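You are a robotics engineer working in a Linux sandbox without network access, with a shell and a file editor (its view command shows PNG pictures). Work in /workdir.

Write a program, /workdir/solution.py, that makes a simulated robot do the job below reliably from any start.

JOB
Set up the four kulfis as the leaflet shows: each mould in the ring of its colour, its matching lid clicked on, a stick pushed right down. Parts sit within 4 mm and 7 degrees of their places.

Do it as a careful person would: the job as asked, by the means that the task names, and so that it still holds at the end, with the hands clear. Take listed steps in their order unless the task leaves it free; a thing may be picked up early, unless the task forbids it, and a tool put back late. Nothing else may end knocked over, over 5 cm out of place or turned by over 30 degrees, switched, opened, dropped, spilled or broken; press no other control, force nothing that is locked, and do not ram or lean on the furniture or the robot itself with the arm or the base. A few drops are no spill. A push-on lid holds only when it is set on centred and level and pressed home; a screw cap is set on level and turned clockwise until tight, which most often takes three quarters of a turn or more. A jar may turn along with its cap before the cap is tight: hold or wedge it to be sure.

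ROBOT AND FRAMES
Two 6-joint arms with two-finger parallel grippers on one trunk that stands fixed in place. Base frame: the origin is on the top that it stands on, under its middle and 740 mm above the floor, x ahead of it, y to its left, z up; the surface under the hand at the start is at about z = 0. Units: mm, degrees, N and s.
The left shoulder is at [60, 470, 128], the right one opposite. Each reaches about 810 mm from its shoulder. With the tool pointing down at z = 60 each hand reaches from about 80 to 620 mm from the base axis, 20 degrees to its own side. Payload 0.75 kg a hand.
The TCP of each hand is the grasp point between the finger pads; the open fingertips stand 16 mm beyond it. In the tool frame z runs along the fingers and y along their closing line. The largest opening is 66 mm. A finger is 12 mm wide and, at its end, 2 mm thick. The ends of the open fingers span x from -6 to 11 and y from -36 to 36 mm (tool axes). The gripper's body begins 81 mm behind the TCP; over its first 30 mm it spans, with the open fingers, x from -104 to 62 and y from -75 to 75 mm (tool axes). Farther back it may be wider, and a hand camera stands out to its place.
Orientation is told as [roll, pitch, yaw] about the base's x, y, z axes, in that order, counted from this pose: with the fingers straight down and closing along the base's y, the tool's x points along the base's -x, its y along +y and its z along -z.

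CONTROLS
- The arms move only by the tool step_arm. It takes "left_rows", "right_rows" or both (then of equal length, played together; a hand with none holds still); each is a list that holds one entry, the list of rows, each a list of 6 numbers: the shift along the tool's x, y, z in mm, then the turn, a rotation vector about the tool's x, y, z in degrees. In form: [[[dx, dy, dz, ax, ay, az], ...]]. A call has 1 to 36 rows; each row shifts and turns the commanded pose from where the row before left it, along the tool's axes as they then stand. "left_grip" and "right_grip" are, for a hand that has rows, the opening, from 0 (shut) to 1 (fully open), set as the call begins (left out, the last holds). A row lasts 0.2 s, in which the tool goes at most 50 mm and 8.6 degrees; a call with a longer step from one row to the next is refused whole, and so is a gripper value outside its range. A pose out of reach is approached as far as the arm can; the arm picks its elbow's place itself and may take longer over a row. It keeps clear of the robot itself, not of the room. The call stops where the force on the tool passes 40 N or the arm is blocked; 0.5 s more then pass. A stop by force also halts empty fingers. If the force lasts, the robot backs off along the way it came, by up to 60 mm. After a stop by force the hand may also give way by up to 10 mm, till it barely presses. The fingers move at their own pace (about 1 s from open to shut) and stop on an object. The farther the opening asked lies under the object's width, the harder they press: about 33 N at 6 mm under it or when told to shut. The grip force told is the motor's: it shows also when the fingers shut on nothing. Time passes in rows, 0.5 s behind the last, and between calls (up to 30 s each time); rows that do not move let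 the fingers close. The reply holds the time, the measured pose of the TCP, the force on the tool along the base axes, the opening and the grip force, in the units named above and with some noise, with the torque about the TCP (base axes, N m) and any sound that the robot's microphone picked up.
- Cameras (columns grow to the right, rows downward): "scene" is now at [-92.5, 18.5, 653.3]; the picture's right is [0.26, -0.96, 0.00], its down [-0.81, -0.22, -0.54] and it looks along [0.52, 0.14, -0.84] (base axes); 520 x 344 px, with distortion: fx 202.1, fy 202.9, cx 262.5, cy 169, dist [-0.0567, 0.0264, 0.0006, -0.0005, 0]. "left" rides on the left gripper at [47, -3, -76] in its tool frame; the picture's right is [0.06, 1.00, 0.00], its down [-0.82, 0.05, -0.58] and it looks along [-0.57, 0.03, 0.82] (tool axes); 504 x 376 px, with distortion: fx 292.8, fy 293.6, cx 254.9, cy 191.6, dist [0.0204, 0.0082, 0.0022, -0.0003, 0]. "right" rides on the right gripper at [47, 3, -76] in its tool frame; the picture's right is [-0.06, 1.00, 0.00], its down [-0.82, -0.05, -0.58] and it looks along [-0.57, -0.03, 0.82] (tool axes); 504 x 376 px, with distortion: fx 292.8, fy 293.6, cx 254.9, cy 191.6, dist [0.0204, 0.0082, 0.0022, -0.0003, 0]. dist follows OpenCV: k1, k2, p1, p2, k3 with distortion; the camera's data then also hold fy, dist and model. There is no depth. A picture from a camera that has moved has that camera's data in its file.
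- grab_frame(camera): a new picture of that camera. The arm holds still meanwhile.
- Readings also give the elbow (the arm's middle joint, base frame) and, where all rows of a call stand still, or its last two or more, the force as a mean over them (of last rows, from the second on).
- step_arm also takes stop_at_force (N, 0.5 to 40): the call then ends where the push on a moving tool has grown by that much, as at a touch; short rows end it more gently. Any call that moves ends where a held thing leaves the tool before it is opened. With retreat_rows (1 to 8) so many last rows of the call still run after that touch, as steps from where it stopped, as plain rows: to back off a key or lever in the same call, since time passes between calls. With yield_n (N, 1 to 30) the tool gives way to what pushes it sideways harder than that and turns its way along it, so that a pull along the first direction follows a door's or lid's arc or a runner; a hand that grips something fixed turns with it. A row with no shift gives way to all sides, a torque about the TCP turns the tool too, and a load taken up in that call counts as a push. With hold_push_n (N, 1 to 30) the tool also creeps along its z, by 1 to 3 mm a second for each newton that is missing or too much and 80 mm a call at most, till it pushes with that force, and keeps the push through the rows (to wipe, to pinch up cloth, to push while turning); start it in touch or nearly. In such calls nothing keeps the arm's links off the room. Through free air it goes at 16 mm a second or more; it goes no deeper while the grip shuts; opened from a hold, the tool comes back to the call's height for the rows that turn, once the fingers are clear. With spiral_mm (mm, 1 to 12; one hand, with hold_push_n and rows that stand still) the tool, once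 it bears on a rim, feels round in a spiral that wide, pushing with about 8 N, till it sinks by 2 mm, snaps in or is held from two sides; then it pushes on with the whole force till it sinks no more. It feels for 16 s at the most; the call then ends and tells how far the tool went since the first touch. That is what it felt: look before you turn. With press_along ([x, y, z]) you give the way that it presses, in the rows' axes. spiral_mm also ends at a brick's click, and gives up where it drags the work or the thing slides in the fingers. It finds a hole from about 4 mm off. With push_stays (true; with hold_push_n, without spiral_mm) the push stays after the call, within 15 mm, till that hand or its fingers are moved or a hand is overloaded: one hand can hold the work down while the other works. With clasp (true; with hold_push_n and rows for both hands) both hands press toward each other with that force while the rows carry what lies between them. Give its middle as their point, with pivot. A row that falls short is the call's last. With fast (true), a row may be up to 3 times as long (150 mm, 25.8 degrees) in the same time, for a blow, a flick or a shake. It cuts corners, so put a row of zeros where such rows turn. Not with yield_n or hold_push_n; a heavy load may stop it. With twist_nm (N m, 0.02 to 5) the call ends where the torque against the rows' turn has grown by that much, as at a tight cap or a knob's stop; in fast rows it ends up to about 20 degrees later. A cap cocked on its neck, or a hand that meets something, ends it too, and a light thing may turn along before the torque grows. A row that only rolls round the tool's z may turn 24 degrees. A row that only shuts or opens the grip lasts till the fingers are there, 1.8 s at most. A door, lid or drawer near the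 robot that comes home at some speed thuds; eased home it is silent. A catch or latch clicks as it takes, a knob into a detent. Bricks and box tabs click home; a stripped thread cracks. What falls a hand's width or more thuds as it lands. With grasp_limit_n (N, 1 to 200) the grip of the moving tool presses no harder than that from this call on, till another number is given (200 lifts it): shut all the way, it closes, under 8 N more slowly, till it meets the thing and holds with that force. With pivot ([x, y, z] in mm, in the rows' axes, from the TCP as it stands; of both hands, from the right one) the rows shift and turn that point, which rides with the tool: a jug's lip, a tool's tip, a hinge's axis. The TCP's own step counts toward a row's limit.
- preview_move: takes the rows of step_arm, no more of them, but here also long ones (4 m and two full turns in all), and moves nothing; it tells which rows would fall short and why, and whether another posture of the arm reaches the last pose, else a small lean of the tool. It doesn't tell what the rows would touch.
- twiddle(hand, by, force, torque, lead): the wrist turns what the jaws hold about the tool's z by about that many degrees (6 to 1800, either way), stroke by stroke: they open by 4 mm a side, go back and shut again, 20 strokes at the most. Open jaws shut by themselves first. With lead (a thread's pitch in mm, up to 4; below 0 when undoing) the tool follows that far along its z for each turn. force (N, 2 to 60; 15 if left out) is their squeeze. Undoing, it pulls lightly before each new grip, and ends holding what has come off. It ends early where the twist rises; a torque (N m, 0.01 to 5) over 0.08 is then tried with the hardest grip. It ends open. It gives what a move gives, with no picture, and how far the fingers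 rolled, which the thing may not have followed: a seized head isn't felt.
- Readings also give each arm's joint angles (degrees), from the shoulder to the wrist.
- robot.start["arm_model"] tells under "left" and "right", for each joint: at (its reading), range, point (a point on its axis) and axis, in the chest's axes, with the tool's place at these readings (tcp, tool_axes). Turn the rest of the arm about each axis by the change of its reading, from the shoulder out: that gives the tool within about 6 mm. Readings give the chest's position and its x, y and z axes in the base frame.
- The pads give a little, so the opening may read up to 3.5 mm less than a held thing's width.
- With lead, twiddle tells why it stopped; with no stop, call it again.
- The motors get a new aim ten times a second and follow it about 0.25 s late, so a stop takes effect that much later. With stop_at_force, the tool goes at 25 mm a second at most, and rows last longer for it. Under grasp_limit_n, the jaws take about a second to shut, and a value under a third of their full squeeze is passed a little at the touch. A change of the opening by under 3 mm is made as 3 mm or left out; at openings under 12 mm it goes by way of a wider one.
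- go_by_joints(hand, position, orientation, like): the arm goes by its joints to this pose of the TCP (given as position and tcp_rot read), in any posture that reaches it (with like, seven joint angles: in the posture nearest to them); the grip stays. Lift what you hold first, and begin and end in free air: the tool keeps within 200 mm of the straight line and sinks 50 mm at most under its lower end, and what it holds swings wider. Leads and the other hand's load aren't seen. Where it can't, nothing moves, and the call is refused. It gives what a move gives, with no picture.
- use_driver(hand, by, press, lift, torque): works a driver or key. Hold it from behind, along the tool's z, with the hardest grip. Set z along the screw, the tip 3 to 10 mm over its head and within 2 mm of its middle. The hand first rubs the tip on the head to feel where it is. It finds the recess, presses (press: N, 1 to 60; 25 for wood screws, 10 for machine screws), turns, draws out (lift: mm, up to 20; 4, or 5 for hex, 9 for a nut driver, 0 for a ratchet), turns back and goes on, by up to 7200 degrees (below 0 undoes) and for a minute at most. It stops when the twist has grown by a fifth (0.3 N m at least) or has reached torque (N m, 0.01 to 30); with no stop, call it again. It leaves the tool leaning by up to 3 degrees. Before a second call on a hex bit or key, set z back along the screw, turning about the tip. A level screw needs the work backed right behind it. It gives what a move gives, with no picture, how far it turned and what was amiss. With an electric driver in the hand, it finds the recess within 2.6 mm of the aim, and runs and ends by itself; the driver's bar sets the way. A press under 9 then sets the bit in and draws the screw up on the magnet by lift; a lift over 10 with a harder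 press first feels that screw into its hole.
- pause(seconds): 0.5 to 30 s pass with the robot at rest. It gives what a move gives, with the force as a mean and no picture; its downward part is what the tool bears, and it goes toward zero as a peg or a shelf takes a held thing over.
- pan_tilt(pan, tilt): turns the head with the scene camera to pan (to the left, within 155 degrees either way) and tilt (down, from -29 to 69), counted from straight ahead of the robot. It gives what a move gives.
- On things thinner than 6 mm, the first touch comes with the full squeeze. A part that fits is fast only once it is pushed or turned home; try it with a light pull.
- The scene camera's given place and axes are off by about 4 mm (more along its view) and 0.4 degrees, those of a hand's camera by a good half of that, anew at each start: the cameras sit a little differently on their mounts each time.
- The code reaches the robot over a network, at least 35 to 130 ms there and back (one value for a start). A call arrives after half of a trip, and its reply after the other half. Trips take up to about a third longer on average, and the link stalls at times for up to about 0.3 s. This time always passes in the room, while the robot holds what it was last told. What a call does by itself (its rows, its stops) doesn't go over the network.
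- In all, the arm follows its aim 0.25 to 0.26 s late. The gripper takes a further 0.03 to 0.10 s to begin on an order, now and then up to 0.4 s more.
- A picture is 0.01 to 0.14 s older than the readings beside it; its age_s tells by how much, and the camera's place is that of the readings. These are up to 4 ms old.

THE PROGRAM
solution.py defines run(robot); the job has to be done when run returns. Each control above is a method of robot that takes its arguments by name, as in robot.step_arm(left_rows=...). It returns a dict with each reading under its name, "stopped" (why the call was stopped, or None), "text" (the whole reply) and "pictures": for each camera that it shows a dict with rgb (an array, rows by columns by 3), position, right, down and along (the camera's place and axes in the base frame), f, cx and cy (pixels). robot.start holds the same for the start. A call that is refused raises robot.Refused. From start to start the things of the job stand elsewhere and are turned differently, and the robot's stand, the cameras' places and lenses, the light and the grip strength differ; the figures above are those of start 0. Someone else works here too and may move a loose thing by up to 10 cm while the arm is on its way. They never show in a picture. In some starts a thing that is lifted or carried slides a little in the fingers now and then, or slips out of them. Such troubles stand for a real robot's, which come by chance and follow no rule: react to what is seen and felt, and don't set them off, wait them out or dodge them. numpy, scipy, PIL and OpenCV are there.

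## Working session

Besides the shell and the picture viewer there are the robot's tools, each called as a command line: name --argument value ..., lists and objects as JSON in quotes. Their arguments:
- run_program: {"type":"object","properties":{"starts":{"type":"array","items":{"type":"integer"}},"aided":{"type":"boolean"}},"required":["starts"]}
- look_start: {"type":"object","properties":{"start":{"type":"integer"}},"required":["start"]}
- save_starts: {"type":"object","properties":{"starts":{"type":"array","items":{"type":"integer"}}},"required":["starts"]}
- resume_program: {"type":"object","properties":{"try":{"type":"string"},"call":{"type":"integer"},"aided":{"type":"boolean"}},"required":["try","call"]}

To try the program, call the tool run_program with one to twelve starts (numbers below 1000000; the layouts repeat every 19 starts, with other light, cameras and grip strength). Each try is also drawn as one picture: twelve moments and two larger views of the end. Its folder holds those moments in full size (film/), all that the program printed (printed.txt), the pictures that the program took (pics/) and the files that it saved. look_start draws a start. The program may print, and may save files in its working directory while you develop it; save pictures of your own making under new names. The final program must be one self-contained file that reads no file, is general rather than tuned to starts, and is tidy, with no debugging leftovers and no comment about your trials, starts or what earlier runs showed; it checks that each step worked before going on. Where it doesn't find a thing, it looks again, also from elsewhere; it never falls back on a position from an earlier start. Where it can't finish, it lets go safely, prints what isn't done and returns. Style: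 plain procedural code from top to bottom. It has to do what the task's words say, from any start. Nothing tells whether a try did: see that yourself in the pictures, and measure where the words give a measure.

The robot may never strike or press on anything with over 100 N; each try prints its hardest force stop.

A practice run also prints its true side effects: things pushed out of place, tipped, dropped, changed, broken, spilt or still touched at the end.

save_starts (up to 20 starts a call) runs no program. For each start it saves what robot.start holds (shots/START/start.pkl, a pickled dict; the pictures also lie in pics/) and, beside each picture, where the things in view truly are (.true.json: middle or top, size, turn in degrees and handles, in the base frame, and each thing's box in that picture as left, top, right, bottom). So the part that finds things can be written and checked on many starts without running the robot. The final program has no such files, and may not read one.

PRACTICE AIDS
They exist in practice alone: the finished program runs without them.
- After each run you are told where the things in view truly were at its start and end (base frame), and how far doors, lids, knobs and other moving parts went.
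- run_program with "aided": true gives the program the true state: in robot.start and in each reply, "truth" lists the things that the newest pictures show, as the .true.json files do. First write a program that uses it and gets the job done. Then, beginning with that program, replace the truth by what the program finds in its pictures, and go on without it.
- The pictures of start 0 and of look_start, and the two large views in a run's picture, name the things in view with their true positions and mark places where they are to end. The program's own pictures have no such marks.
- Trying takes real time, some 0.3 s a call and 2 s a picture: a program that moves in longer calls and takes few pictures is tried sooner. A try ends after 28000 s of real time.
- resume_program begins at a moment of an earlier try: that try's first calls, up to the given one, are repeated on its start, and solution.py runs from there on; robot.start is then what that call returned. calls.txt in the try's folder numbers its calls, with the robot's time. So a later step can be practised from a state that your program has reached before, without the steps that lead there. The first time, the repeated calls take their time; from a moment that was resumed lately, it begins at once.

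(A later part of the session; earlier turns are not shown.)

run_program --starts '[0,1,2,3,4,5,7,8,13,16,17,18]' --aided true

```text
start 0: the program ran to its end; ended at 910 s after 508 calls; force stops 0; side effects: none; picture: runs/013_start0/film.png
truly, at the start (base frame, mm): kulfi stand middle [381.0, 124.0, 25.0], turned 45.0 degrees; mango mould middle [264.0, 530.0, 19.0], turned 51.0 degrees; bamboo stick middle [490.0, -95.0, 67.0], turned -90.0 degrees; pistachio mould middle [362.0, 429.0, 49.0], turned 84.0 degrees; bamboo stick middle [490.0, -135.0, 67.0], turned -90.0 degrees; rose mould middle [261.0, 285.0, 19.0], turned -51.0 degrees; bamboo stick middle [490.0, -175.0, 67.0], turned -90.0 degrees; chocolate mould middle [449.0, 475.0, 49.0], turned 39.0 degrees; bamboo stick middle [490.0, -215.0, 67.0], turned -90.0 degrees; yellow mould lid middle [291.0, -261.0, 16.0], turned 31.0 degrees; green mould lid middle [447.0, -90.0, 20.0], turned -2.0 degrees; pink mould lid middle [330.0, -72.0, 20.0], turned 69.0 degrees; brown mould lid middle [431.0, -193.0, 20.0], turned 161.0 degrees; stick board middle [395.0, -155.0, 17.0], turned -90.0 degrees; mould board middle [391.0, 406.0, 5.0], turned -91.0 degrees; kulfi leaflet middle [635.0, 186.0, 133.0], turned -91.0 degrees
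truly, at the end (base frame, mm): kulfi stand middle [381.0, 124.0, 25.0], turned 45.0 degrees; mango mould middle [305.0, 47.0, 47.0], turned 140.0 degrees; bamboo stick middle [407.0, 151.0, 77.0], turned 12.0 degrees; pistachio mould middle [356.0, 99.0, 47.0], turned 10.0 degrees; bamboo stick middle [356.0, 100.0, 77.0], turned -46.0 degrees; rose mould middle [407.0, 150.0, 47.0], turned -75.0 degrees; bamboo stick middle [305.0, 48.0, 77.0], turned -75.0 degrees; chocolate mould middle [458.0, 200.0, 47.0], turned 36.0 degrees; bamboo stick middle [490.0, -216.0, 67.0], turned -90.0 degrees; yellow mould lid middle [305.0, 47.0, 90.0], turned 128.0 degrees; green mould lid middle [356.0, 99.0, 90.0], turned 41.0 degrees; pink mould lid middle [407.0, 150.0, 90.0], turned 33.0 degrees; brown mould lid middle [458.0, 200.0, 90.0], turned -97.0 degrees; yellow t-shirt middle [333.0, -491.0, 32.0], its own corners (two of the hem, then the upper outer ends) [[254.0, -495.0, 1.0], [326.0, -487.0, 1.0], [382.0, -589.0, 1.0], [278.0, -414.0, 1.0]], the middle of its top edge [417.0, -514.0, 5.0], 21% lying open; mould board middle [391.0, 406.0, 5.0], turned -91.0 degrees; blue napkin middle [342.0, 718.0, 25.0], its own corners [[300.0, 726.0, 1.0], [338.0, 828.0, 1.0], [292.0, 737.0, 49.0], [407.0, 594.0, 3.0]], 21% lying open
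Not done: brown stick

start 1: the program ran to its end; ended at 904 s after 515 calls; force stops 0; side effects: none; picture: runs/013_start1/film.png
truly, at the start (base frame, mm): kulfi stand middle [381.0, 185.0, 25.0], turned 130.0 degrees; mango mould middle [394.0, 509.0, 49.0], turned -51.0 degrees; bamboo stick middle [490.0, -45.0, 67.0], turned -90.0 degrees; pistachio mould middle [465.0, 421.0, 49.0], turned -61.0 degrees; bamboo stick middle [490.0, -85.0, 67.0], turned -90.0 degrees; rose mould middle [314.0, 490.0, 49.0], turned 137.0 degrees; bamboo stick middle [490.0, -125.0, 67.0], turned -90.0 degrees; chocolate mould middle [477.0, 564.0, 49.0], turned -163.0 degrees; bamboo stick middle [490.0, -165.0, 67.0], turned -90.0 degrees; yellow mould lid middle [305.0, -195.0, 20.0], turned -69.0 degrees; green mould lid middle [413.0, -5.0, 19.0], turned -137.0 degrees; pink mould lid middle [316.0, -58.0, 20.0], turned -90.0 degrees; brown mould lid middle [404.0, -152.0, 20.0], turned -90.0 degrees; stick board middle [395.0, -105.0, 17.0], turned -90.0 degrees; kulfi leaflet middle [630.0, 180.0, 133.0], turned -90.0 degrees; mould board middle [393.0, 488.0, 5.0], turned -97.0 degrees
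truly, at the end (base frame, mm): kulfi stand middle [381.0, 185.0, 25.0], turned 130.0 degrees; mango mould middle [450.0, 102.0, 47.0], turned -96.0 degrees; bamboo stick middle [313.0, 266.0, 77.0], turned -112.0 degrees; pistachio mould middle [405.0, 157.0, 47.0], turned -98.0 degrees; bamboo stick middle [359.0, 214.0, 77.0], turned -30.0 degrees; rose mould middle [358.0, 214.0, 47.0], turned 94.0 degrees; bamboo stick middle [406.0, 158.0, 77.0], turned 12.0 degrees; chocolate mould middle [313.0, 267.0, 47.0], turned 145.0 degrees; bamboo stick middle [450.0, 102.0, 77.0], turned 7.0 degrees; yellow mould lid middle [450.0, 102.0, 90.0], turned -166.0 degrees; green mould lid middle [405.0, 157.0, 90.0], turned -127.0 degrees; pink mould lid middle [358.0, 214.0, 90.0], turned -67.0 degrees; brown mould lid middle [313.0, 267.0, 90.0], turned -31.0 degrees; yellow t-shirt middle [333.0, -441.0, 32.0], its own corners (two of the hem, then the upper outer ends) [[254.0, -445.0, 1.0], [326.0, -437.0, 1.0], [382.0, -539.0, 1.0], [278.0, -364.0, 1.0]], the middle of its top edge [417.0, -464.0, 5.0], 21% lying open; mould board middle [393.0, 488.0, 5.0], turned -97.0 degrees
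All four kulfis are set up.

start 2: the program ran to its end; ended at 974 s after 512 calls; force stops 0; side effects: none; picture: runs/013_start2/film.png
truly, at the start (base frame, mm): kulfi stand middle [311.0, 88.0, 25.0], turned -33.0 degrees; mango mould middle [273.0, 505.0, 20.0], turned -161.0 degrees; bamboo stick middle [440.0, -145.0, 67.0], turned -90.0 degrees; pistachio mould middle [348.0, 316.0, 49.0], turned -149.0 degrees; bamboo stick middle [440.0, -185.0, 67.0], turned -90.0 degrees; rose mould middle [263.0, 350.0, 49.0], turned 117.0 degrees; bamboo stick middle [440.0, -225.0, 67.0], turned -90.0 degrees; chocolate mould middle [364.0, 396.0, 49.0], turned -172.0 degrees; bamboo stick middle [440.0, -265.0, 67.0], turned -90.0 degrees; yellow mould lid middle [266.0, -252.0, 20.0], turned -90.0 degrees; green mould lid middle [337.0, -143.0, 20.0], turned -178.0 degrees; pink mould lid middle [266.0, -158.0, 20.0], turned -90.0 degrees; brown mould lid middle [381.0, -308.0, 18.0], turned 30.0 degrees; stick board middle [345.0, -205.0, 17.0], turned -90.0 degrees; kulfi leaflet middle [591.0, 63.0, 133.0], turned -91.0 degrees; mould board middle [332.0, 375.0, 5.0], turned -86.0 degrees
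truly, at the end (base frame, mm): kulfi stand middle [311.0, 88.0, 25.0], turned -33.0 degrees; mango mould middle [219.0, 146.0, 47.0], turned -22.0 degrees; bamboo stick middle [219.0, 147.0, 77.0], turned -31.0 degrees; pistachio mould middle [281.0, 108.0, 47.0], turned -179.0 degrees; bamboo stick middle [281.0, 108.0, 77.0], turned -39.0 degrees; rose mould middle [341.0, 69.0, 47.0], turned 88.0 degrees; bamboo stick middle [341.0, 69.0, 77.0], turned -44.0 degrees; chocolate mould middle [403.0, 30.0, 47.0], turned 151.0 degrees; bamboo stick middle [403.0, 30.0, 77.0], turned -59.0 degrees; yellow mould lid middle [219.0, 146.0, 90.0], turned 1.0 degrees; green mould lid middle [281.0, 108.0, 90.0], turned -134.0 degrees; pink mould lid middle [341.0, 69.0, 90.0], turned -82.0 degrees; brown mould lid middle [403.0, 30.0, 90.0], turned 116.0 degrees; yellow t-shirt middle [283.0, -541.0, 32.0], its own corners (two of the hem, then the upper outer ends) [[204.0, -545.0, 1.0], [276.0, -537.0, 1.0], [332.0, -639.0, 1.0], [228.0, -464.0, 1.0]], the middle of its top edge [367.0, -564.0, 5.0], 21% lying open; mould board middle [332.0, 375.0, 5.0], turned -86.0 degrees; blue napkin middle [292.0, 667.0, 25.0], its own corners [[250.0, 676.0, 1.0], [288.0, 778.0, 1.0], [243.0, 687.0, 49.0], [358.0, 542.0, 3.0]], 21% lying open
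All four kulfis are set up.

start 3: the program ran to its end; ended at 365 s after 200 calls; force stops 0; side effects: none; picture: runs/013_start3/film.png
truly, at the start (base frame, mm): kulfi stand middle [304.0, 139.0, 25.0], turned 3.0 degrees; mango mould middle [344.0, 327.0, 49.0], turned 17.0 degrees; bamboo stick middle [440.0, -145.0, 67.0], turned -90.0 degrees; pistachio mould middle [409.0, 285.0, 49.0], turned 4.0 degrees; bamboo stick middle [440.0, -185.0, 67.0], turned -90.0 degrees; rose mould middle [215.0, 305.0, 19.0], turned 93.0 degrees; bamboo stick middle [440.0, -225.0, 67.0], turned -90.0 degrees; chocolate mould middle [364.0, 491.0, 19.0], turned 12.0 degrees; bamboo stick middle [440.0, -265.0, 67.0], turned -90.0 degrees; yellow mould lid middle [266.0, -252.0, 20.0], turned -90.0 degrees; green mould lid middle [354.0, -158.0, 20.0], turned -90.0 degrees; pink mould lid middle [269.0, -112.0, 20.0], turned 32.0 degrees; brown mould lid middle [338.0, -266.0, 20.0], turned -166.0 degrees; stick board middle [345.0, -205.0, 17.0], turned -90.0 degrees; kulfi leaflet middle [590.0, 92.0, 133.0], turned -89.0 degrees; mould board middle [359.0, 355.0, 5.0], turned -94.0 degrees
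truly, at the end (base frame, mm): kulfi stand middle [304.0, 139.0, 25.0], turned 3.0 degrees; mango mould middle [197.0, 133.0, 47.0], turned 0.0 degrees; bamboo stick middle [440.0, -145.0, 67.0], turned -90.0 degrees; pistachio mould middle [268.0, 139.0, 47.0], turned -26.0 degrees; bamboo stick middle [440.0, -185.0, 67.0], turned -90.0 degrees; rose mould middle [106.0, 329.0, 20.0], turned -83.0 degrees; bamboo stick middle [440.0, -225.0, 67.0], turned -90.0 degrees; chocolate mould middle [412.0, 144.0, 47.0], turned 99.0 degrees; bamboo stick middle [440.0, -265.0, 67.0], turned -90.0 degrees; yellow mould lid middle [266.0, -252.0, 20.0], turned -90.0 degrees; green mould lid middle [354.0, -158.0, 20.0], turned -90.0 degrees; pink mould lid middle [269.0, -112.0, 20.0], turned 32.0 degrees; brown mould lid middle [338.0, -266.0, 20.0], turned -166.0 degrees; yellow t-shirt middle [283.0, -541.0, 32.0], its own corners (two of the hem, then the upper outer ends) [[204.0, -545.0, 1.0], [276.0, -537.0, 1.0], [332.0, -639.0, 1.0], [228.0, -464.0, 1.0]], the middle of its top edge [367.0, -564.0, 5.0], 21% lying open; mould board middle [362.0, 356.0, 5.0], turned -94.0 degrees; blue napkin middle [292.0, 667.0, 23.0], its own corners [[250.0, 676.0, 1.0], [288.0, 779.0, 1.0], [246.0, 688.0, 51.0], [357.0, 544.0, 3.0]], 21% lying open
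Not done: pink mould, yellow lid, green lid, pink lid, brown lid, yellow stick, green stick, pink stick, brown stick

start 4: the program ran to its end; ended at 891 s after 495 calls; force stops 0; side effects: none; picture: runs/013_start4/film.png
truly, at the start (base frame, mm): kulfi stand middle [310.0, 95.0, 25.0], turned 111.0 degrees; mango mould middle [217.0, 487.0, 40.0], turned 58.0 degrees; bamboo stick middle [440.0, -145.0, 67.0], turned -90.0 degrees; pistachio mould middle [418.0, 364.0, 49.0], turned 151.0 degrees; bamboo stick middle [440.0, -185.0, 67.0], turned -90.0 degrees; rose mould middle [301.0, 385.0, 49.0], turned 138.0 degrees; bamboo stick middle [440.0, -225.0, 67.0], turned -90.0 degrees; chocolate mould middle [352.0, 466.0, 49.0], turned 14.0 degrees; bamboo stick middle [440.0, -265.0, 67.0], turned -90.0 degrees; yellow mould lid middle [248.0, -271.0, 20.0], turned -4.0 degrees; green mould lid middle [379.0, -136.0, 20.0], turned -132.0 degrees; pink mould lid middle [266.0, -158.0, 20.0], turned -90.0 degrees; brown mould lid middle [384.0, -260.0, 20.0], turned -95.0 degrees; stick board middle [345.0, -205.0, 17.0], turned -90.0 degrees; kulfi leaflet middle [583.0, 26.0, 133.0], turned -90.0 degrees; mould board middle [334.0, 378.0, 5.0], turned -90.0 degrees
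truly, at the end (base frame, mm): kulfi stand middle [310.0, 95.0, 25.0], turned 111.0 degrees; mango mould middle [350.0, -6.0, 47.0], turned 104.0 degrees; pistachio mould middle [323.0, 61.0, 47.0], turned 105.0 degrees; rose mould middle [298.0, 130.0, 47.0], turned 102.0 degrees; bamboo stick middle [323.0, 61.0, 77.0], turned -39.0 degrees; chocolate mould middle [272.0, 197.0, 47.0], turned -46.0 degrees; bamboo stick middle [351.0, -7.0, 77.0], turned -53.0 degrees; yellow mould lid middle [350.0, -6.0, 90.0], turned -18.0 degrees; green mould lid middle [323.0, 61.0, 90.0], turned -102.0 degrees; pink mould lid middle [298.0, 130.0, 90.0], turned -120.0 degrees; brown mould lid middle [272.0, 197.0, 90.0], turned 9.0 degrees; yellow t-shirt middle [283.0, -541.0, 32.0], its own corners (two of the hem, then the upper outer ends) [[204.0, -545.0, 1.0], [276.0, -537.0, 1.0], [332.0, -639.0, 1.0], [228.0, -464.0, 1.0]], the middle of its top edge [367.0, -564.0, 5.0], 21% lying open; mould board middle [334.0, 378.0, 5.0], turned -90.0 degrees; blue napkin middle [291.0, 668.0, 25.0], its own corners [[250.0, 676.0, 1.0], [288.0, 778.0, 1.0], [242.0, 687.0, 49.0], [357.0, 544.0, 3.0]], 21% lying open; stick board middle [344.0, -206.0, 17.0], turned -91.0 degrees
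All four kulfis are set up.

start 5: the program ran to its end; ended at 939 s after 510 calls; force stops 0; side effects: none; picture: runs/013_start5/film.png
truly, at the start (base frame, mm): kulfi stand middle [361.0, 14.0, 25.0], turned 144.0 degrees; mango mould middle [295.0, 328.0, 49.0], turned 17.0 degrees; bamboo stick middle [490.0, -195.0, 67.0], turned -90.0 degrees; pistachio mould middle [473.0, 318.0, 49.0], turned 46.0 degrees; bamboo stick middle [490.0, -235.0, 67.0], turned -90.0 degrees; rose mould middle [254.0, 249.0, 19.0], turned 113.0 degrees; bamboo stick middle [490.0, -275.0, 67.0], turned -90.0 degrees; chocolate mould middle [425.0, 399.0, 49.0], turned -145.0 degrees; bamboo stick middle [490.0, -315.0, 67.0], turned -90.0 degrees; yellow mould lid middle [288.0, -355.0, 16.0], turned 75.0 degrees; green mould lid middle [392.0, -198.0, 20.0], turned 2.0 degrees; pink mould lid middle [316.0, -208.0, 20.0], turned -90.0 degrees; brown mould lid middle [435.0, -306.0, 20.0], turned -90.0 degrees; kulfi leaflet middle [632.0, 93.0, 133.0], turned -91.0 degrees; stick board middle [395.0, -255.0, 17.0], turned -90.0 degrees; mould board middle [392.0, 315.0, 5.0], turned -88.0 degrees
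truly, at the end (base frame, mm): kulfi stand middle [361.0, 14.0, 25.0], turned 144.0 degrees; mango mould middle [449.0, -50.0, 47.0], turned 59.0 degrees; pistachio mould middle [390.0, -7.0, 47.0], turned 9.0 degrees; bamboo stick middle [333.0, 35.0, 77.0], turned -46.0 degrees; rose mould middle [332.0, 34.0, 47.0], turned -159.0 degrees; bamboo stick middle [449.0, -50.0, 77.0], turned -61.0 degrees; chocolate mould middle [274.0, 79.0, 47.0], turned 158.0 degrees; bamboo stick middle [390.0, -7.0, 77.0], turned -54.0 degrees; yellow mould lid middle [449.0, -50.0, 90.0], turned -38.0 degrees; green mould lid middle [390.0, -7.0, 90.0], turned 17.0 degrees; pink mould lid middle [332.0, 34.0, 90.0], turned -59.0 degrees; brown mould lid middle [274.0, 79.0, 90.0], turned -45.0 degrees; yellow t-shirt middle [333.0, -591.0, 32.0], its own corners (two of the hem, then the upper outer ends) [[254.0, -595.0, 1.0], [326.0, -587.0, 1.0], [382.0, -689.0, 1.0], [279.0, -514.0, 1.0]], the middle of its top edge [417.0, -614.0, 5.0], 21% lying open; blue napkin middle [341.0, 618.0, 25.0], its own corners [[300.0, 626.0, 1.0], [338.0, 728.0, 1.0], [292.0, 637.0, 49.0], [407.0, 494.0, 3.0]], 21% lying open; mould board middle [392.0, 315.0, 5.0], turned -88.0 degrees; stick board middle [395.0, -255.0, 17.0], turned -90.0 degrees
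All four kulfis are set up.

start 7: the program ran to its end; ended at 928 s after 513 calls; force stops 0; side effects: none; picture: runs/013_start7/film.png
truly, at the start (base frame, mm): kulfi stand middle [308.0, -4.0, 25.0], turned 163.0 degrees; mango mould middle [288.0, 412.0, 49.0], turned 79.0 degrees; bamboo stick middle [440.0, -145.0, 67.0], turned -90.0 degrees; pistachio mould middle [335.0, 269.0, 49.0], turned 81.0 degrees; bamboo stick middle [440.0, -185.0, 67.0], turned -90.0 degrees; rose mould middle [269.0, 330.0, 49.0], turned 92.0 degrees; bamboo stick middle [440.0, -225.0, 67.0], turned -90.0 degrees; chocolate mould middle [426.0, 397.0, 49.0], turned -67.0 degrees; bamboo stick middle [440.0, -265.0, 67.0], turned -90.0 degrees; yellow mould lid middle [266.0, -252.0, 20.0], turned -90.0 degrees; green mould lid middle [391.0, -144.0, 20.0], turned -78.0 degrees; pink mould lid middle [266.0, -158.0, 20.0], turned -90.0 degrees; brown mould lid middle [354.0, -252.0, 20.0], turned -90.0 degrees; stick board middle [345.0, -205.0, 17.0], turned -90.0 degrees; kulfi leaflet middle [589.0, 100.0, 133.0], turned -92.0 degrees; mould board middle [351.0, 357.0, 5.0], turned -88.0 degrees
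truly, at the end (base frame, mm): kulfi stand middle [308.0, -4.0, 25.0], turned 163.0 degrees; mango mould middle [412.0, -36.0, 47.0], turned -48.0 degrees; pistachio mould middle [343.0, -13.0, 47.0], turned 57.0 degrees; rose mould middle [274.0, 8.0, 47.0], turned 62.0 degrees; bamboo stick middle [274.0, 9.0, 77.0], turned -73.0 degrees; chocolate mould middle [206.0, 30.0, 47.0], turned -121.0 degrees; bamboo stick middle [206.0, 30.0, 77.0], turned -37.0 degrees; yellow mould lid middle [412.0, -36.0, 90.0], turned -82.0 degrees; green mould lid middle [343.0, -13.0, 90.0], turned -42.0 degrees; pink mould lid middle [274.0, 8.0, 90.0], turned -79.0 degrees; brown mould lid middle [206.0, 30.0, 90.0], turned -63.0 degrees; yellow t-shirt middle [283.0, -541.0, 32.0], its own corners (two of the hem, then the upper outer ends) [[204.0, -545.0, 1.0], [276.0, -537.0, 1.0], [332.0, -639.0, 1.0], [228.0, -464.0, 1.0]], the middle of its top edge [367.0, -564.0, 5.0], 21% lying open; mould board middle [351.0, 357.0, 5.0], turned -88.0 degrees; blue napkin middle [291.0, 668.0, 25.0], its own corners [[250.0, 676.0, 1.0], [288.0, 778.0, 1.0], [242.0, 687.0, 49.0], [357.0, 544.0, 3.0]], 21% lying open; stick board middle [345.0, -205.0, 17.0], turned -90.0 degrees
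All four kulfis are set up.

start 8: the program ran to its end; ended at 920 s after 503 calls; force stops 0; side effects: none; picture: runs/013_start8/film.png
truly, at the start (base frame, mm): kulfi stand middle [354.0, 173.0, 25.0], turned -60.0 degrees; mango mould middle [316.0, 537.0, 49.0], turned 48.0 degrees; bamboo stick middle [440.0, -45.0, 67.0], turned -90.0 degrees; pistachio mould middle [462.0, 343.0, 19.0], turned 179.0 degrees; bamboo stick middle [440.0, -85.0, 67.0], turned -90.0 degrees; rose mould middle [341.0, 400.0, 49.0], turned 35.0 degrees; bamboo stick middle [440.0, -125.0, 67.0], turned -90.0 degrees; chocolate mould middle [411.0, 480.0, 49.0], turned -120.0 degrees; bamboo stick middle [440.0, -165.0, 67.0], turned -90.0 degrees; yellow mould lid middle [243.0, -202.0, 17.0], turned -57.0 degrees; green mould lid middle [354.0, -58.0, 20.0], turned -90.0 degrees; pink mould lid middle [274.0, -53.0, 20.0], turned -5.0 degrees; brown mould lid middle [380.0, -206.0, 18.0], turned -147.0 degrees; stick board middle [345.0, -105.0, 17.0], turned -90.0 degrees; kulfi leaflet middle [582.0, 151.0, 133.0], turned -89.0 degrees; mould board middle [344.0, 465.0, 5.0], turned -83.0 degrees
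truly, at the end (base frame, mm): kulfi stand middle [354.0, 173.0, 25.0], turned -60.0 degrees; mango mould middle [300.0, 266.0, 47.0], turned -2.0 degrees; bamboo stick middle [300.0, 265.0, 77.0], turned -76.0 degrees; pistachio mould middle [336.0, 203.0, 47.0], turned 58.0 degrees; bamboo stick middle [336.0, 203.0, 77.0], turned -155.0 degrees; rose mould middle [372.0, 141.0, 47.0], turned 28.0 degrees; bamboo stick middle [372.0, 141.0, 77.0], turned 43.0 degrees; chocolate mould middle [409.0, 81.0, 47.0], turned -162.0 degrees; bamboo stick middle [410.0, 82.0, 77.0], turned -91.0 degrees; yellow mould lid middle [300.0, 266.0, 90.0], turned -133.0 degrees; green mould lid middle [336.0, 203.0, 90.0], turned 21.0 degrees; pink mould lid middle [372.0, 141.0, 90.0], turned -64.0 degrees; brown mould lid middle [409.0, 81.0, 90.0], turned -53.0 degrees; yellow t-shirt middle [283.0, -441.0, 32.0], its own corners (two of the hem, then the upper outer ends) [[204.0, -445.0, 1.0], [276.0, -437.0, 1.0], [332.0, -539.0, 1.0], [228.0, -364.0, 1.0]], the middle of its top edge [367.0, -464.0, 5.0], 21% lying open; mould board middle [344.0, 465.0, 5.0], turned -83.0 degrees; blue napkin middle [291.0, 768.0, 25.0], its own corners [[250.0, 776.0, 1.0], [288.0, 878.0, 1.0], [242.0, 787.0, 49.0], [357.0, 644.0, 3.0]], 21% lying open
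All four kulfis are set up.

start 13: the program ran to its end; ended at 991 s after 542 calls; force stops 0; side effects: none; picture: runs/013_start13/film.png
truly, at the start (base frame, mm): kulfi stand middle [417.0, 128.0, 25.0], turned -80.0 degrees; mango mould middle [314.0, 548.0, 19.0], turned -179.0 degrees; bamboo stick middle [492.0, -129.0, 67.0], turned -90.0 degrees; pistachio mould middle [457.0, 348.0, 49.0], turned 43.0 degrees; bamboo stick middle [492.0, -169.0, 67.0], turned -90.0 degrees; rose mould middle [371.0, 408.0, 49.0], turned -25.0 degrees; bamboo stick middle [491.0, -209.0, 67.0], turned -90.0 degrees; chocolate mould middle [450.0, 430.0, 49.0], turned 45.0 degrees; bamboo stick middle [491.0, -249.0, 67.0], turned -90.0 degrees; yellow mould lid middle [316.0, -259.0, 20.0], turned -135.0 degrees; green mould lid middle [406.0, -142.0, 20.0], turned -90.0 degrees; pink mould lid middle [325.0, -106.0, 20.0], turned -176.0 degrees; brown mould lid middle [424.0, -243.0, 20.0], turned 100.0 degrees; stick board middle [396.0, -189.0, 17.0], turned -90.0 degrees; kulfi leaflet middle [618.0, 149.0, 133.0], turned -90.0 degrees; mould board middle [377.0, 414.0, 5.0], turned -89.0 degrees
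truly, at the end (base frame, mm): kulfi stand middle [417.0, 128.0, 25.0], turned -80.0 degrees; mango mould middle [399.0, 234.0, 47.0], turned 37.0 degrees; bamboo stick middle [400.0, 233.0, 77.0], turned -179.0 degrees; pistachio mould middle [412.0, 163.0, 47.0], turned 19.0 degrees; rose mould middle [425.0, 92.0, 47.0], turned -60.0 degrees; bamboo stick middle [425.0, 92.0, 77.0], turned 9.0 degrees; chocolate mould middle [435.0, 21.0, 47.0], turned 6.0 degrees; bamboo stick middle [435.0, 21.0, 77.0], turned -58.0 degrees; yellow mould lid middle [399.0, 234.0, 90.0], turned -74.0 degrees; green mould lid middle [412.0, 163.0, 90.0], turned 23.0 degrees; pink mould lid middle [425.0, 92.0, 90.0], turned -87.0 degrees; brown mould lid middle [435.0, 21.0, 90.0], turned 153.0 degrees; yellow t-shirt middle [333.0, -491.0, 32.0], its own corners (two of the hem, then the upper outer ends) [[254.0, -495.0, 1.0], [326.0, -487.0, 1.0], [382.0, -589.0, 1.0], [278.0, -414.0, 1.0]], the middle of its top edge [417.0, -514.0, 5.0], 21% lying open; mould board middle [377.0, 414.0, 5.0], turned -89.0 degrees; blue napkin middle [342.0, 718.0, 25.0], its own corners [[300.0, 726.0, 1.0], [338.0, 828.0, 1.0], [292.0, 737.0, 49.0], [407.0, 594.0, 3.0]], 21% lying open; stick board middle [397.0, -189.0, 17.0], turned -90.0 degrees
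All four kulfis are set up.

start 16: the program ran to its end; ended at 1001 s after 526 calls; force stops 0; side effects: none; picture: runs/013_start16/film.png
truly, at the start (base frame, mm): kulfi stand middle [296.0, 143.0, 25.0], turned 173.0 degrees; mango mould middle [259.0, 439.0, 49.0], turned 161.0 degrees; bamboo stick middle [440.0, -145.0, 67.0], turned -90.0 degrees; pistachio mould middle [427.0, 385.0, 49.0], turned 174.0 degrees; bamboo stick middle [440.0, -185.0, 67.0], turned -90.0 degrees; rose mould middle [331.0, 215.0, 23.0], turned 170.0 degrees; bamboo stick middle [440.0, -225.0, 67.0], turned -90.0 degrees; chocolate mould middle [454.0, 503.0, 20.0], turned 8.0 degrees; bamboo stick middle [440.0, -265.0, 67.0], turned -90.0 degrees; yellow mould lid middle [266.0, -252.0, 20.0], turned -90.0 degrees; green mould lid middle [354.0, -158.0, 20.0], turned -90.0 degrees; pink mould lid middle [266.0, -158.0, 20.0], turned -90.0 degrees; brown mould lid middle [347.0, -292.0, 20.0], turned 2.0 degrees; stick board middle [345.0, -205.0, 17.0], turned -90.0 degrees; kulfi leaflet middle [571.0, 135.0, 133.0], turned -91.0 degrees; mould board middle [351.0, 366.0, 5.0], turned -88.0 degrees
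truly, at the end (base frame, mm): kulfi stand middle [296.0, 143.0, 25.0], turned 173.0 degrees; mango mould middle [402.0, 130.0, 47.0], turned 129.0 degrees; bamboo stick middle [402.0, 131.0, 77.0], turned 31.0 degrees; pistachio mould middle [332.0, 140.0, 47.0], turned -79.0 degrees; bamboo stick middle [332.0, 140.0, 77.0], turned 50.0 degrees; rose mould middle [261.0, 148.0, 47.0], turned 165.0 degrees; bamboo stick middle [262.0, 148.0, 77.0], turned -30.0 degrees; chocolate mould middle [189.0, 155.0, 47.0], turned 162.0 degrees; bamboo stick middle [189.0, 156.0, 77.0], turned -60.0 degrees; yellow mould lid middle [402.0, 130.0, 90.0], turned 30.0 degrees; green mould lid middle [332.0, 140.0, 90.0], turned 23.0 degrees; pink mould lid middle [261.0, 148.0, 90.0], turned -107.0 degrees; brown mould lid middle [189.0, 155.0, 90.0], turned 9.0 degrees; yellow t-shirt middle [283.0, -541.0, 32.0], its own corners (two of the hem, then the upper outer ends) [[204.0, -545.0, 1.0], [276.0, -537.0, 1.0], [332.0, -639.0, 1.0], [228.0, -464.0, 1.0]], the middle of its top edge [367.0, -564.0, 5.0], 21% lying open; mould board middle [351.0, 366.0, 5.0], turned -88.0 degrees; blue napkin middle [291.0, 668.0, 25.0], its own corners [[250.0, 676.0, 1.0], [288.0, 778.0, 1.0], [242.0, 687.0, 49.0], [357.0, 544.0, 3.0]], 21% lying open
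All four kulfis are set up.

start 17: the program ran to its end; ended at 279 s after 146 calls; force stops 0; side effects: none; picture: runs/013_start17/film.png
truly, at the start (base frame, mm): kulfi stand middle [309.0, 172.0, 25.0], turned 41.0 degrees; mango mould middle [335.0, 614.0, 19.0], turned -14.0 degrees; bamboo stick middle [440.0, -45.0, 67.0], turned -90.0 degrees; pistachio mould middle [394.0, 387.0, 49.0], turned 56.0 degrees; bamboo stick middle [440.0, -85.0, 67.0], turned -90.0 degrees; rose mould middle [272.0, 381.0, 49.0], turned 23.0 degrees; bamboo stick middle [440.0, -125.0, 67.0], turned -90.0 degrees; chocolate mould middle [384.0, 600.0, 19.0], turned 17.0 degrees; bamboo stick middle [440.0, -165.0, 67.0], turned -90.0 degrees; yellow mould lid middle [245.0, -199.0, 17.0], turned -92.0 degrees; green mould lid middle [386.0, -24.0, 20.0], turned -113.0 degrees; pink mould lid middle [272.0, -24.0, 20.0], turned 77.0 degrees; brown mould lid middle [382.0, -174.0, 20.0], turned 104.0 degrees; stick board middle [345.0, -105.0, 17.0], turned -90.0 degrees; kulfi leaflet middle [574.0, 252.0, 133.0], turned -92.0 degrees; mould board middle [340.0, 465.0, 5.0], turned -90.0 degrees
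truly, at the end (base frame, mm): kulfi stand middle [309.0, 172.0, 25.0], turned 41.0 degrees; mango mould middle [335.0, 614.0, 19.0], turned -14.0 degrees; bamboo stick middle [440.0, -45.0, 67.0], turned -90.0 degrees; pistachio mould middle [283.0, 147.0, 47.0], turned 21.0 degrees; bamboo stick middle [440.0, -85.0, 67.0], turned -90.0 degrees; rose mould middle [337.0, 194.0, 47.0], turned 30.0 degrees; bamboo stick middle [440.0, -125.0, 67.0], turned -90.0 degrees; chocolate mould middle [384.0, 600.0, 19.0], turned 17.0 degrees; bamboo stick middle [440.0, -165.0, 67.0], turned -90.0 degrees; yellow mould lid middle [245.0, -199.0, 17.0], turned -92.0 degrees; green mould lid middle [386.0, -24.0, 20.0], turned -113.0 degrees; pink mould lid middle [272.0, -24.0, 20.0], turned 77.0 degrees; brown mould lid middle [382.0, -174.0, 20.0], turned 104.0 degrees; yellow t-shirt middle [283.0, -441.0, 32.0], its own corners (two of the hem, then the upper outer ends) [[204.0, -445.0, 1.0], [276.0, -437.0, 1.0], [332.0, -539.0, 1.0], [228.0, -364.0, 1.0]], the middle of its top edge [367.0, -464.0, 5.0], 21% lying open; mould board middle [340.0, 465.0, 5.0], turned -90.0 degrees; kulfi leaflet middle [574.0, 252.0, 133.0], turned -92.0 degrees
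Not done: yellow mould, brown mould, yellow lid, green lid, pink lid, brown lid, yellow stick, green stick, pink stick, brown stick

start 18: the program ran to its end; ended at 858 s after 468 calls; force stops 0; side effects: none; picture: runs/013_start18/film.png
truly, at the start (base frame, mm): kulfi stand middle [344.0, 113.0, 25.0], turned 4.0 degrees; mango mould middle [307.0, 386.0, 49.0], turned 76.0 degrees; bamboo stick middle [490.0, -195.0, 67.0], turned -90.0 degrees; pistachio mould middle [458.0, 225.0, 49.0], turned -38.0 degrees; bamboo stick middle [490.0, -235.0, 67.0], turned -90.0 degrees; rose mould middle [333.0, 281.0, 49.0], turned 89.0 degrees; bamboo stick middle [490.0, -275.0, 67.0], turned -90.0 degrees; chocolate mould middle [425.0, 373.0, 49.0], turned -16.0 degrees; bamboo stick middle [490.0, -315.0, 67.0], turned -90.0 degrees; yellow mould lid middle [316.0, -302.0, 20.0], turned -90.0 degrees; green mould lid middle [445.0, -210.0, 20.0], turned 84.0 degrees; pink mould lid middle [363.0, -185.0, 20.0], turned -151.0 degrees; brown mould lid middle [406.0, -333.0, 20.0], turned -143.0 degrees; stick board middle [395.0, -255.0, 17.0], turned -90.0 degrees; mould board middle [394.0, 304.0, 5.0], turned -88.0 degrees; kulfi leaflet middle [633.0, 39.0, 133.0], turned -91.0 degrees
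truly, at the end (base frame, mm): kulfi stand middle [344.0, 113.0, 25.0], turned 4.0 degrees; mango mould middle [236.0, 104.0, 47.0], turned 56.0 degrees; pistachio mould middle [310.0, 111.0, 47.0], turned -53.0 degrees; rose mould middle [380.0, 114.0, 47.0], turned 81.0 degrees; bamboo stick middle [310.0, 112.0, 77.0], turned -23.0 degrees; chocolate mould middle [452.0, 122.0, 47.0], turned -38.0 degrees; bamboo stick middle [237.0, 105.0, 77.0], turned -33.0 degrees; yellow mould lid middle [236.0, 104.0, 90.0], turned -86.0 degrees; green mould lid middle [310.0, 111.0, 90.0], turned 147.0 degrees; pink mould lid middle [380.0, 114.0, 90.0], turned -40.0 degrees; brown mould lid middle [452.0, 122.0, 90.0], turned 175.0 degrees; yellow t-shirt middle [333.0, -591.0, 32.0], its own corners (two of the hem, then the upper outer ends) [[254.0, -595.0, 1.0], [326.0, -587.0, 1.0], [382.0, -689.0, 1.0], [278.0, -514.0, 1.0]], the middle of its top edge [417.0, -614.0, 5.0], 21% lying open; blue napkin middle [342.0, 618.0, 25.0], its own corners [[300.0, 626.0, 1.0], [338.0, 728.0, 1.0], [292.0, 637.0, 49.0], [407.0, 494.0, 3.0]], 21% lying open; mould board middle [394.0, 304.0, 5.0], turned -88.0 degrees; stick board middle [395.0, -255.0, 17.0], turned -90.0 degrees
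All four kulfis are set up.
```

```bash
cd /workdir
for s in 0 1 2 3 4 5 7 8 13 16 17 18; do echo "--- $s"; grep "!!\|NOT IN\|LOST\|MISSED" runs/013_start$s/log.txt | grep -v "None {'heard': 'snap'}" | cut -c1-150; echo "goes: $(grep -c ===== runs/013_start$s/log.txt)"; done
```

```text
--- 0
goes: 23
--- 1
goes: 12
--- 2
goes: 12
--- 3
   !! #103 step_arm stopped in row 9 (left hand): the held thing left the tool; the commanded pose is now the measured one {'heard': 'thud', 'stopped 
#103 t205 LOST ('mould', 'pink') 4.0
goes: 14
--- 4
goes: 12
--- 5
goes: 12
--- 7
goes: 12
--- 8
goes: 13
--- 13
#141 t288 NOT IN -45.0
goes: 13
--- 16
goes: 19
--- 17
goes: 14
--- 18
goes: 12
```

```bash
cd /workdir; grep -v "anchor\|   down\|   press\|  held\|joint" runs/013_start3/log.txt | cut -c1-170; echo; grep -v "anchor\|   down\|   press\|  held\|joint" runs/013_start17/log.txt | cut -c1-170 | head -30; grep "route ('stick\|===== ('stick" runs/013_start0/log.txt | head -16
```

```text
#54 t115 ===== ('mould', 'brown') brown
#56 t118 route ('mould', 'brown') [370.91 453.67  14.29] tilt 84 2.8 left 50.0 direct
#59 t124   pick look 50.0 [ 0.4  -0.6   0.79] tilt 84.4 0.86 124
#61 t126   pick look 18.0 [-0.44  0.08  0.42] tilt 84.5 0.82 121
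#66 t132   gripped 44.3 [ 0.17  0.   -0.  ]
#88 t170   inspect ('mould', 'brown') [ 0.6  -0.37 -0.76] tilt 0.0 0.74 117
#88 t170 ===== ('mould', 'pink') pink
#92 t179 route ('mould', 'pink') [253.02 307.75  17.62] tilt 85 10.0 left 90.0 (array([130.26, -20.  ,  15.5 ]), np.float64(83.5))
#95 t194   pick look 50.0 [-1.31 -2.21 -0.88] tilt 85.3 0.81 117
#97 t195   pick look 18.0 [-0.23 -0.09 -0.04] tilt 85.1 0.78 116
#101 t200   gripped 44.3 [ 1.28  0.   -0.77]
   !! #103 step_arm stopped in row 9 (left hand): the held thing left the tool; the commanded pose is now the measured one {'heard': 'thud', 'stopped in row 9 (left hand)
#103 t205 LOST ('mould', 'pink') 4.0
#103 t205 ===== ('mould', 'green') green
#106 t210 route ('mould', 'green') [407.63 286.02   6.98] tilt 0 0.0 left 0.0 direct
#109 t215   pick look 50.0 [-0.61  1.05  0.77] tilt 0.4 0.64 78
#111 t216   pick look 18.0 [-0.71 -0.48  0.64] tilt 0.2 0.65 119
#116 t222   gripped 45.0 [2.09 0.   0.61]
#136 t262   inspect ('mould', 'green') [ 0.85  2.52 -1.01] tilt 0.4 0.77 116
#136 t262 ===== ('mould', 'yellow') yellow
#140 t270 route ('mould', 'yellow') [342.04 328.22   7.7 ] tilt 0 0.0 left 0.0 direct
#143 t274   pick look 50.0 [-0.23  0.17  1.98] tilt 0.2 0.78 121
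#145 t276   pick look 18.0 [ 0.03 -0.04 -0.43] tilt 0.5 0.73 119
#148 t280   gripped 44.3 [ 0.29  0.   -1.64]
#171 t324   inspect ('mould', 'yellow') [ 1.87  1.27 -1.35] tilt 0.3 0.85 116
#171 t324 ===== ('mould', 'pink') pink
#181 t341 route ('mould', 'pink') [141.31 333.26  16.41] tilt 85 inf left -90.0 direct
#181 t341 ===== ('mould', 'pink') pink
#183 t343 route ('mould', 'pink') [141.43 333.21  16.62] tilt 85 inf left -90.0 direct
#183 t343 ===== ('mould', 'pink') pink
#185 t345 route ('mould', 'pink') [141.07 333.41  16.57] tilt 85 inf left -90.0 direct
#185 t345 ===== ('mould', 'pink') pink
#187 t347 route ('mould', 'pink') [141.56 333.28  16.51] tilt 85 inf left -90.0 direct
#187 t347 ===== ('mould', 'pink') pink
#189 t349 route ('mould', 'pink') [141.46 333.4   16.69] tilt 85 inf left -90.0 direct
#189 t349 ===== ('mould', 'pink') pink
#191 t351 route ('mould', 'pink') [141.4  333.37  16.27] tilt 85 inf left -90.0 direct
#191 t351 ===== ('mould', 'pink') pink
#193 t353 route ('mould', 'pink') [141.36 333.11  16.3 ] tilt 85 inf left -90.0 direct
#193 t353 ===== ('mould', 'pink') pink
#195 t355 route ('mould', 'pink') [141.64 333.22  16.39] tilt 85 inf left -90.0 direct
#195 t355 ===== ('mould', 'pink') pink
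#197 t358 route ('mould', 'pink') [141.72 333.16  16.38] tilt 85 inf left -90.0 direct
#197 t358 ===== ('mould', 'pink') pink
#199 t360 route ('mould', 'pink') [141.64 332.97  16.39] tilt 85 inf left -90.0 direct

#59 t135 ===== ('mould', 'yellow') yellow
#62 t140 ===== ('mould', 'brown') brown
#64 t142 ===== ('mould', 'green') green
#66 t145 route ('mould', 'green') [389.09 389.97   7.96] tilt 1 0.0 left 0.0 direct
#69 t149   pick look 50.0 [-0.34  0.31  1.04] tilt 0.5 0.71 76
#71 t150   pick look 18.0 [-0.06 -0.51  0.22] tilt 0.1 0.71 119
#74 t155   gripped 43.7 [ 1.23  0.   -1.35]
#93 t193   inspect ('mould', 'green') [ 1.65  1.66 -1.79] tilt 0.6 0.84 115
#93 t193 ===== ('mould', 'pink') pink
#97 t200 route ('mould', 'pink') [267.01 382.91   8.  ] tilt 1 0.1 left -10.0 direct
#100 t204   pick look 50.0 [ 0.04 -0.51  0.13] tilt 0.6 0.72 67
#102 t206   pick look 18.0 [ 0.14 -0.3   0.36] tilt 0.2 0.82 65
#105 t210   gripped 43.7 [ 1.13  0.   -0.89]
#123 t244   inspect ('mould', 'pink') [ 0.72  0.28 -0.51] tilt 0.9 0.67 116
#123 t244 ===== ('mould', 'yellow') yellow
#127 t253 route ('mould', 'yellow') [321.95 576.74  16.05] tilt 83 inf left -90.0 direct
#127 t253 ===== ('mould', 'brown') brown
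#129 t255 route ('mould', 'brown') [373.68 562.78  15.76] tilt 83 inf left -90.0 direct
#129 t255 ===== ('mould', 'yellow') yellow
#131 t257 route ('mould', 'yellow') [321.78 576.54  15.96] tilt 83 inf left -90.0 direct
#131 t257 ===== ('mould', 'brown') brown
#133 t260 route ('mould', 'brown') [373.81 562.96  15.66] tilt 83 inf left -90.0 direct
#133 t260 ===== ('mould', 'yellow') yellow
#135 t262 route ('mould', 'yellow') [321.97 576.9   16.07] tilt 83 inf left -90.0 direct
#135 t262 ===== ('mould', 'brown') brown
#137 t265 route ('mould', 'brown') [373.69 562.79  16.09] tilt 83 inf left -90.0 direct
#137 t265 ===== ('mould', 'yellow') yellow
#139 t267 route ('mould', 'yellow') [321.67 576.72  15.99] tilt 83 inf left -90.0 direct
#139 t267 ===== ('mould', 'brown') brown
#141 t270 route ('mould', 'brown') [373.52 563.05  15.96] tilt 83 inf left -90.0 direct
#354 t633 ===== ('stick', 3) brown
#357 t638 ===== ('stick', 3) pink
#359 t640 route ('stick', 3) [491.27 -98.87   4.07] tilt 0 4.2 right -60.0 direct
#397 t707 ===== ('stick', 2) green
#401 t716 route ('stick', 2) [ 489.52 -139.13    5.31] tilt 0 1.3 right 40.0 direct
#442 t777 ===== ('stick', 1) yellow
#446 t785 route ('stick', 1) [ 490.53 -177.45    3.71] tilt 0 0.3 right 20.0 direct
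#485 t852 ===== ('stick', 0) brown
#488 t856 route ('stick', 0) [ 489.1  -218.03    2.03] tilt 0 inf left -90.0 direct
#488 t856 ===== ('stick', 0) brown
#491 t865 route ('stick', 0) [ 490.43 -217.76    1.47] tilt 0 inf left -90.0 direct
#491 t865 ===== ('stick', 0) brown
#493 t870 route ('stick', 0) [ 490.37 -217.7     1.39] tilt 1 inf left -90.0 direct
#493 t870 ===== ('stick', 0) brown
#495 t875 route ('stick', 0) [ 490.26 -217.57    1.68] tilt 1 inf left -90.0 direct
#495 t875 ===== ('stick', 0) brown
```

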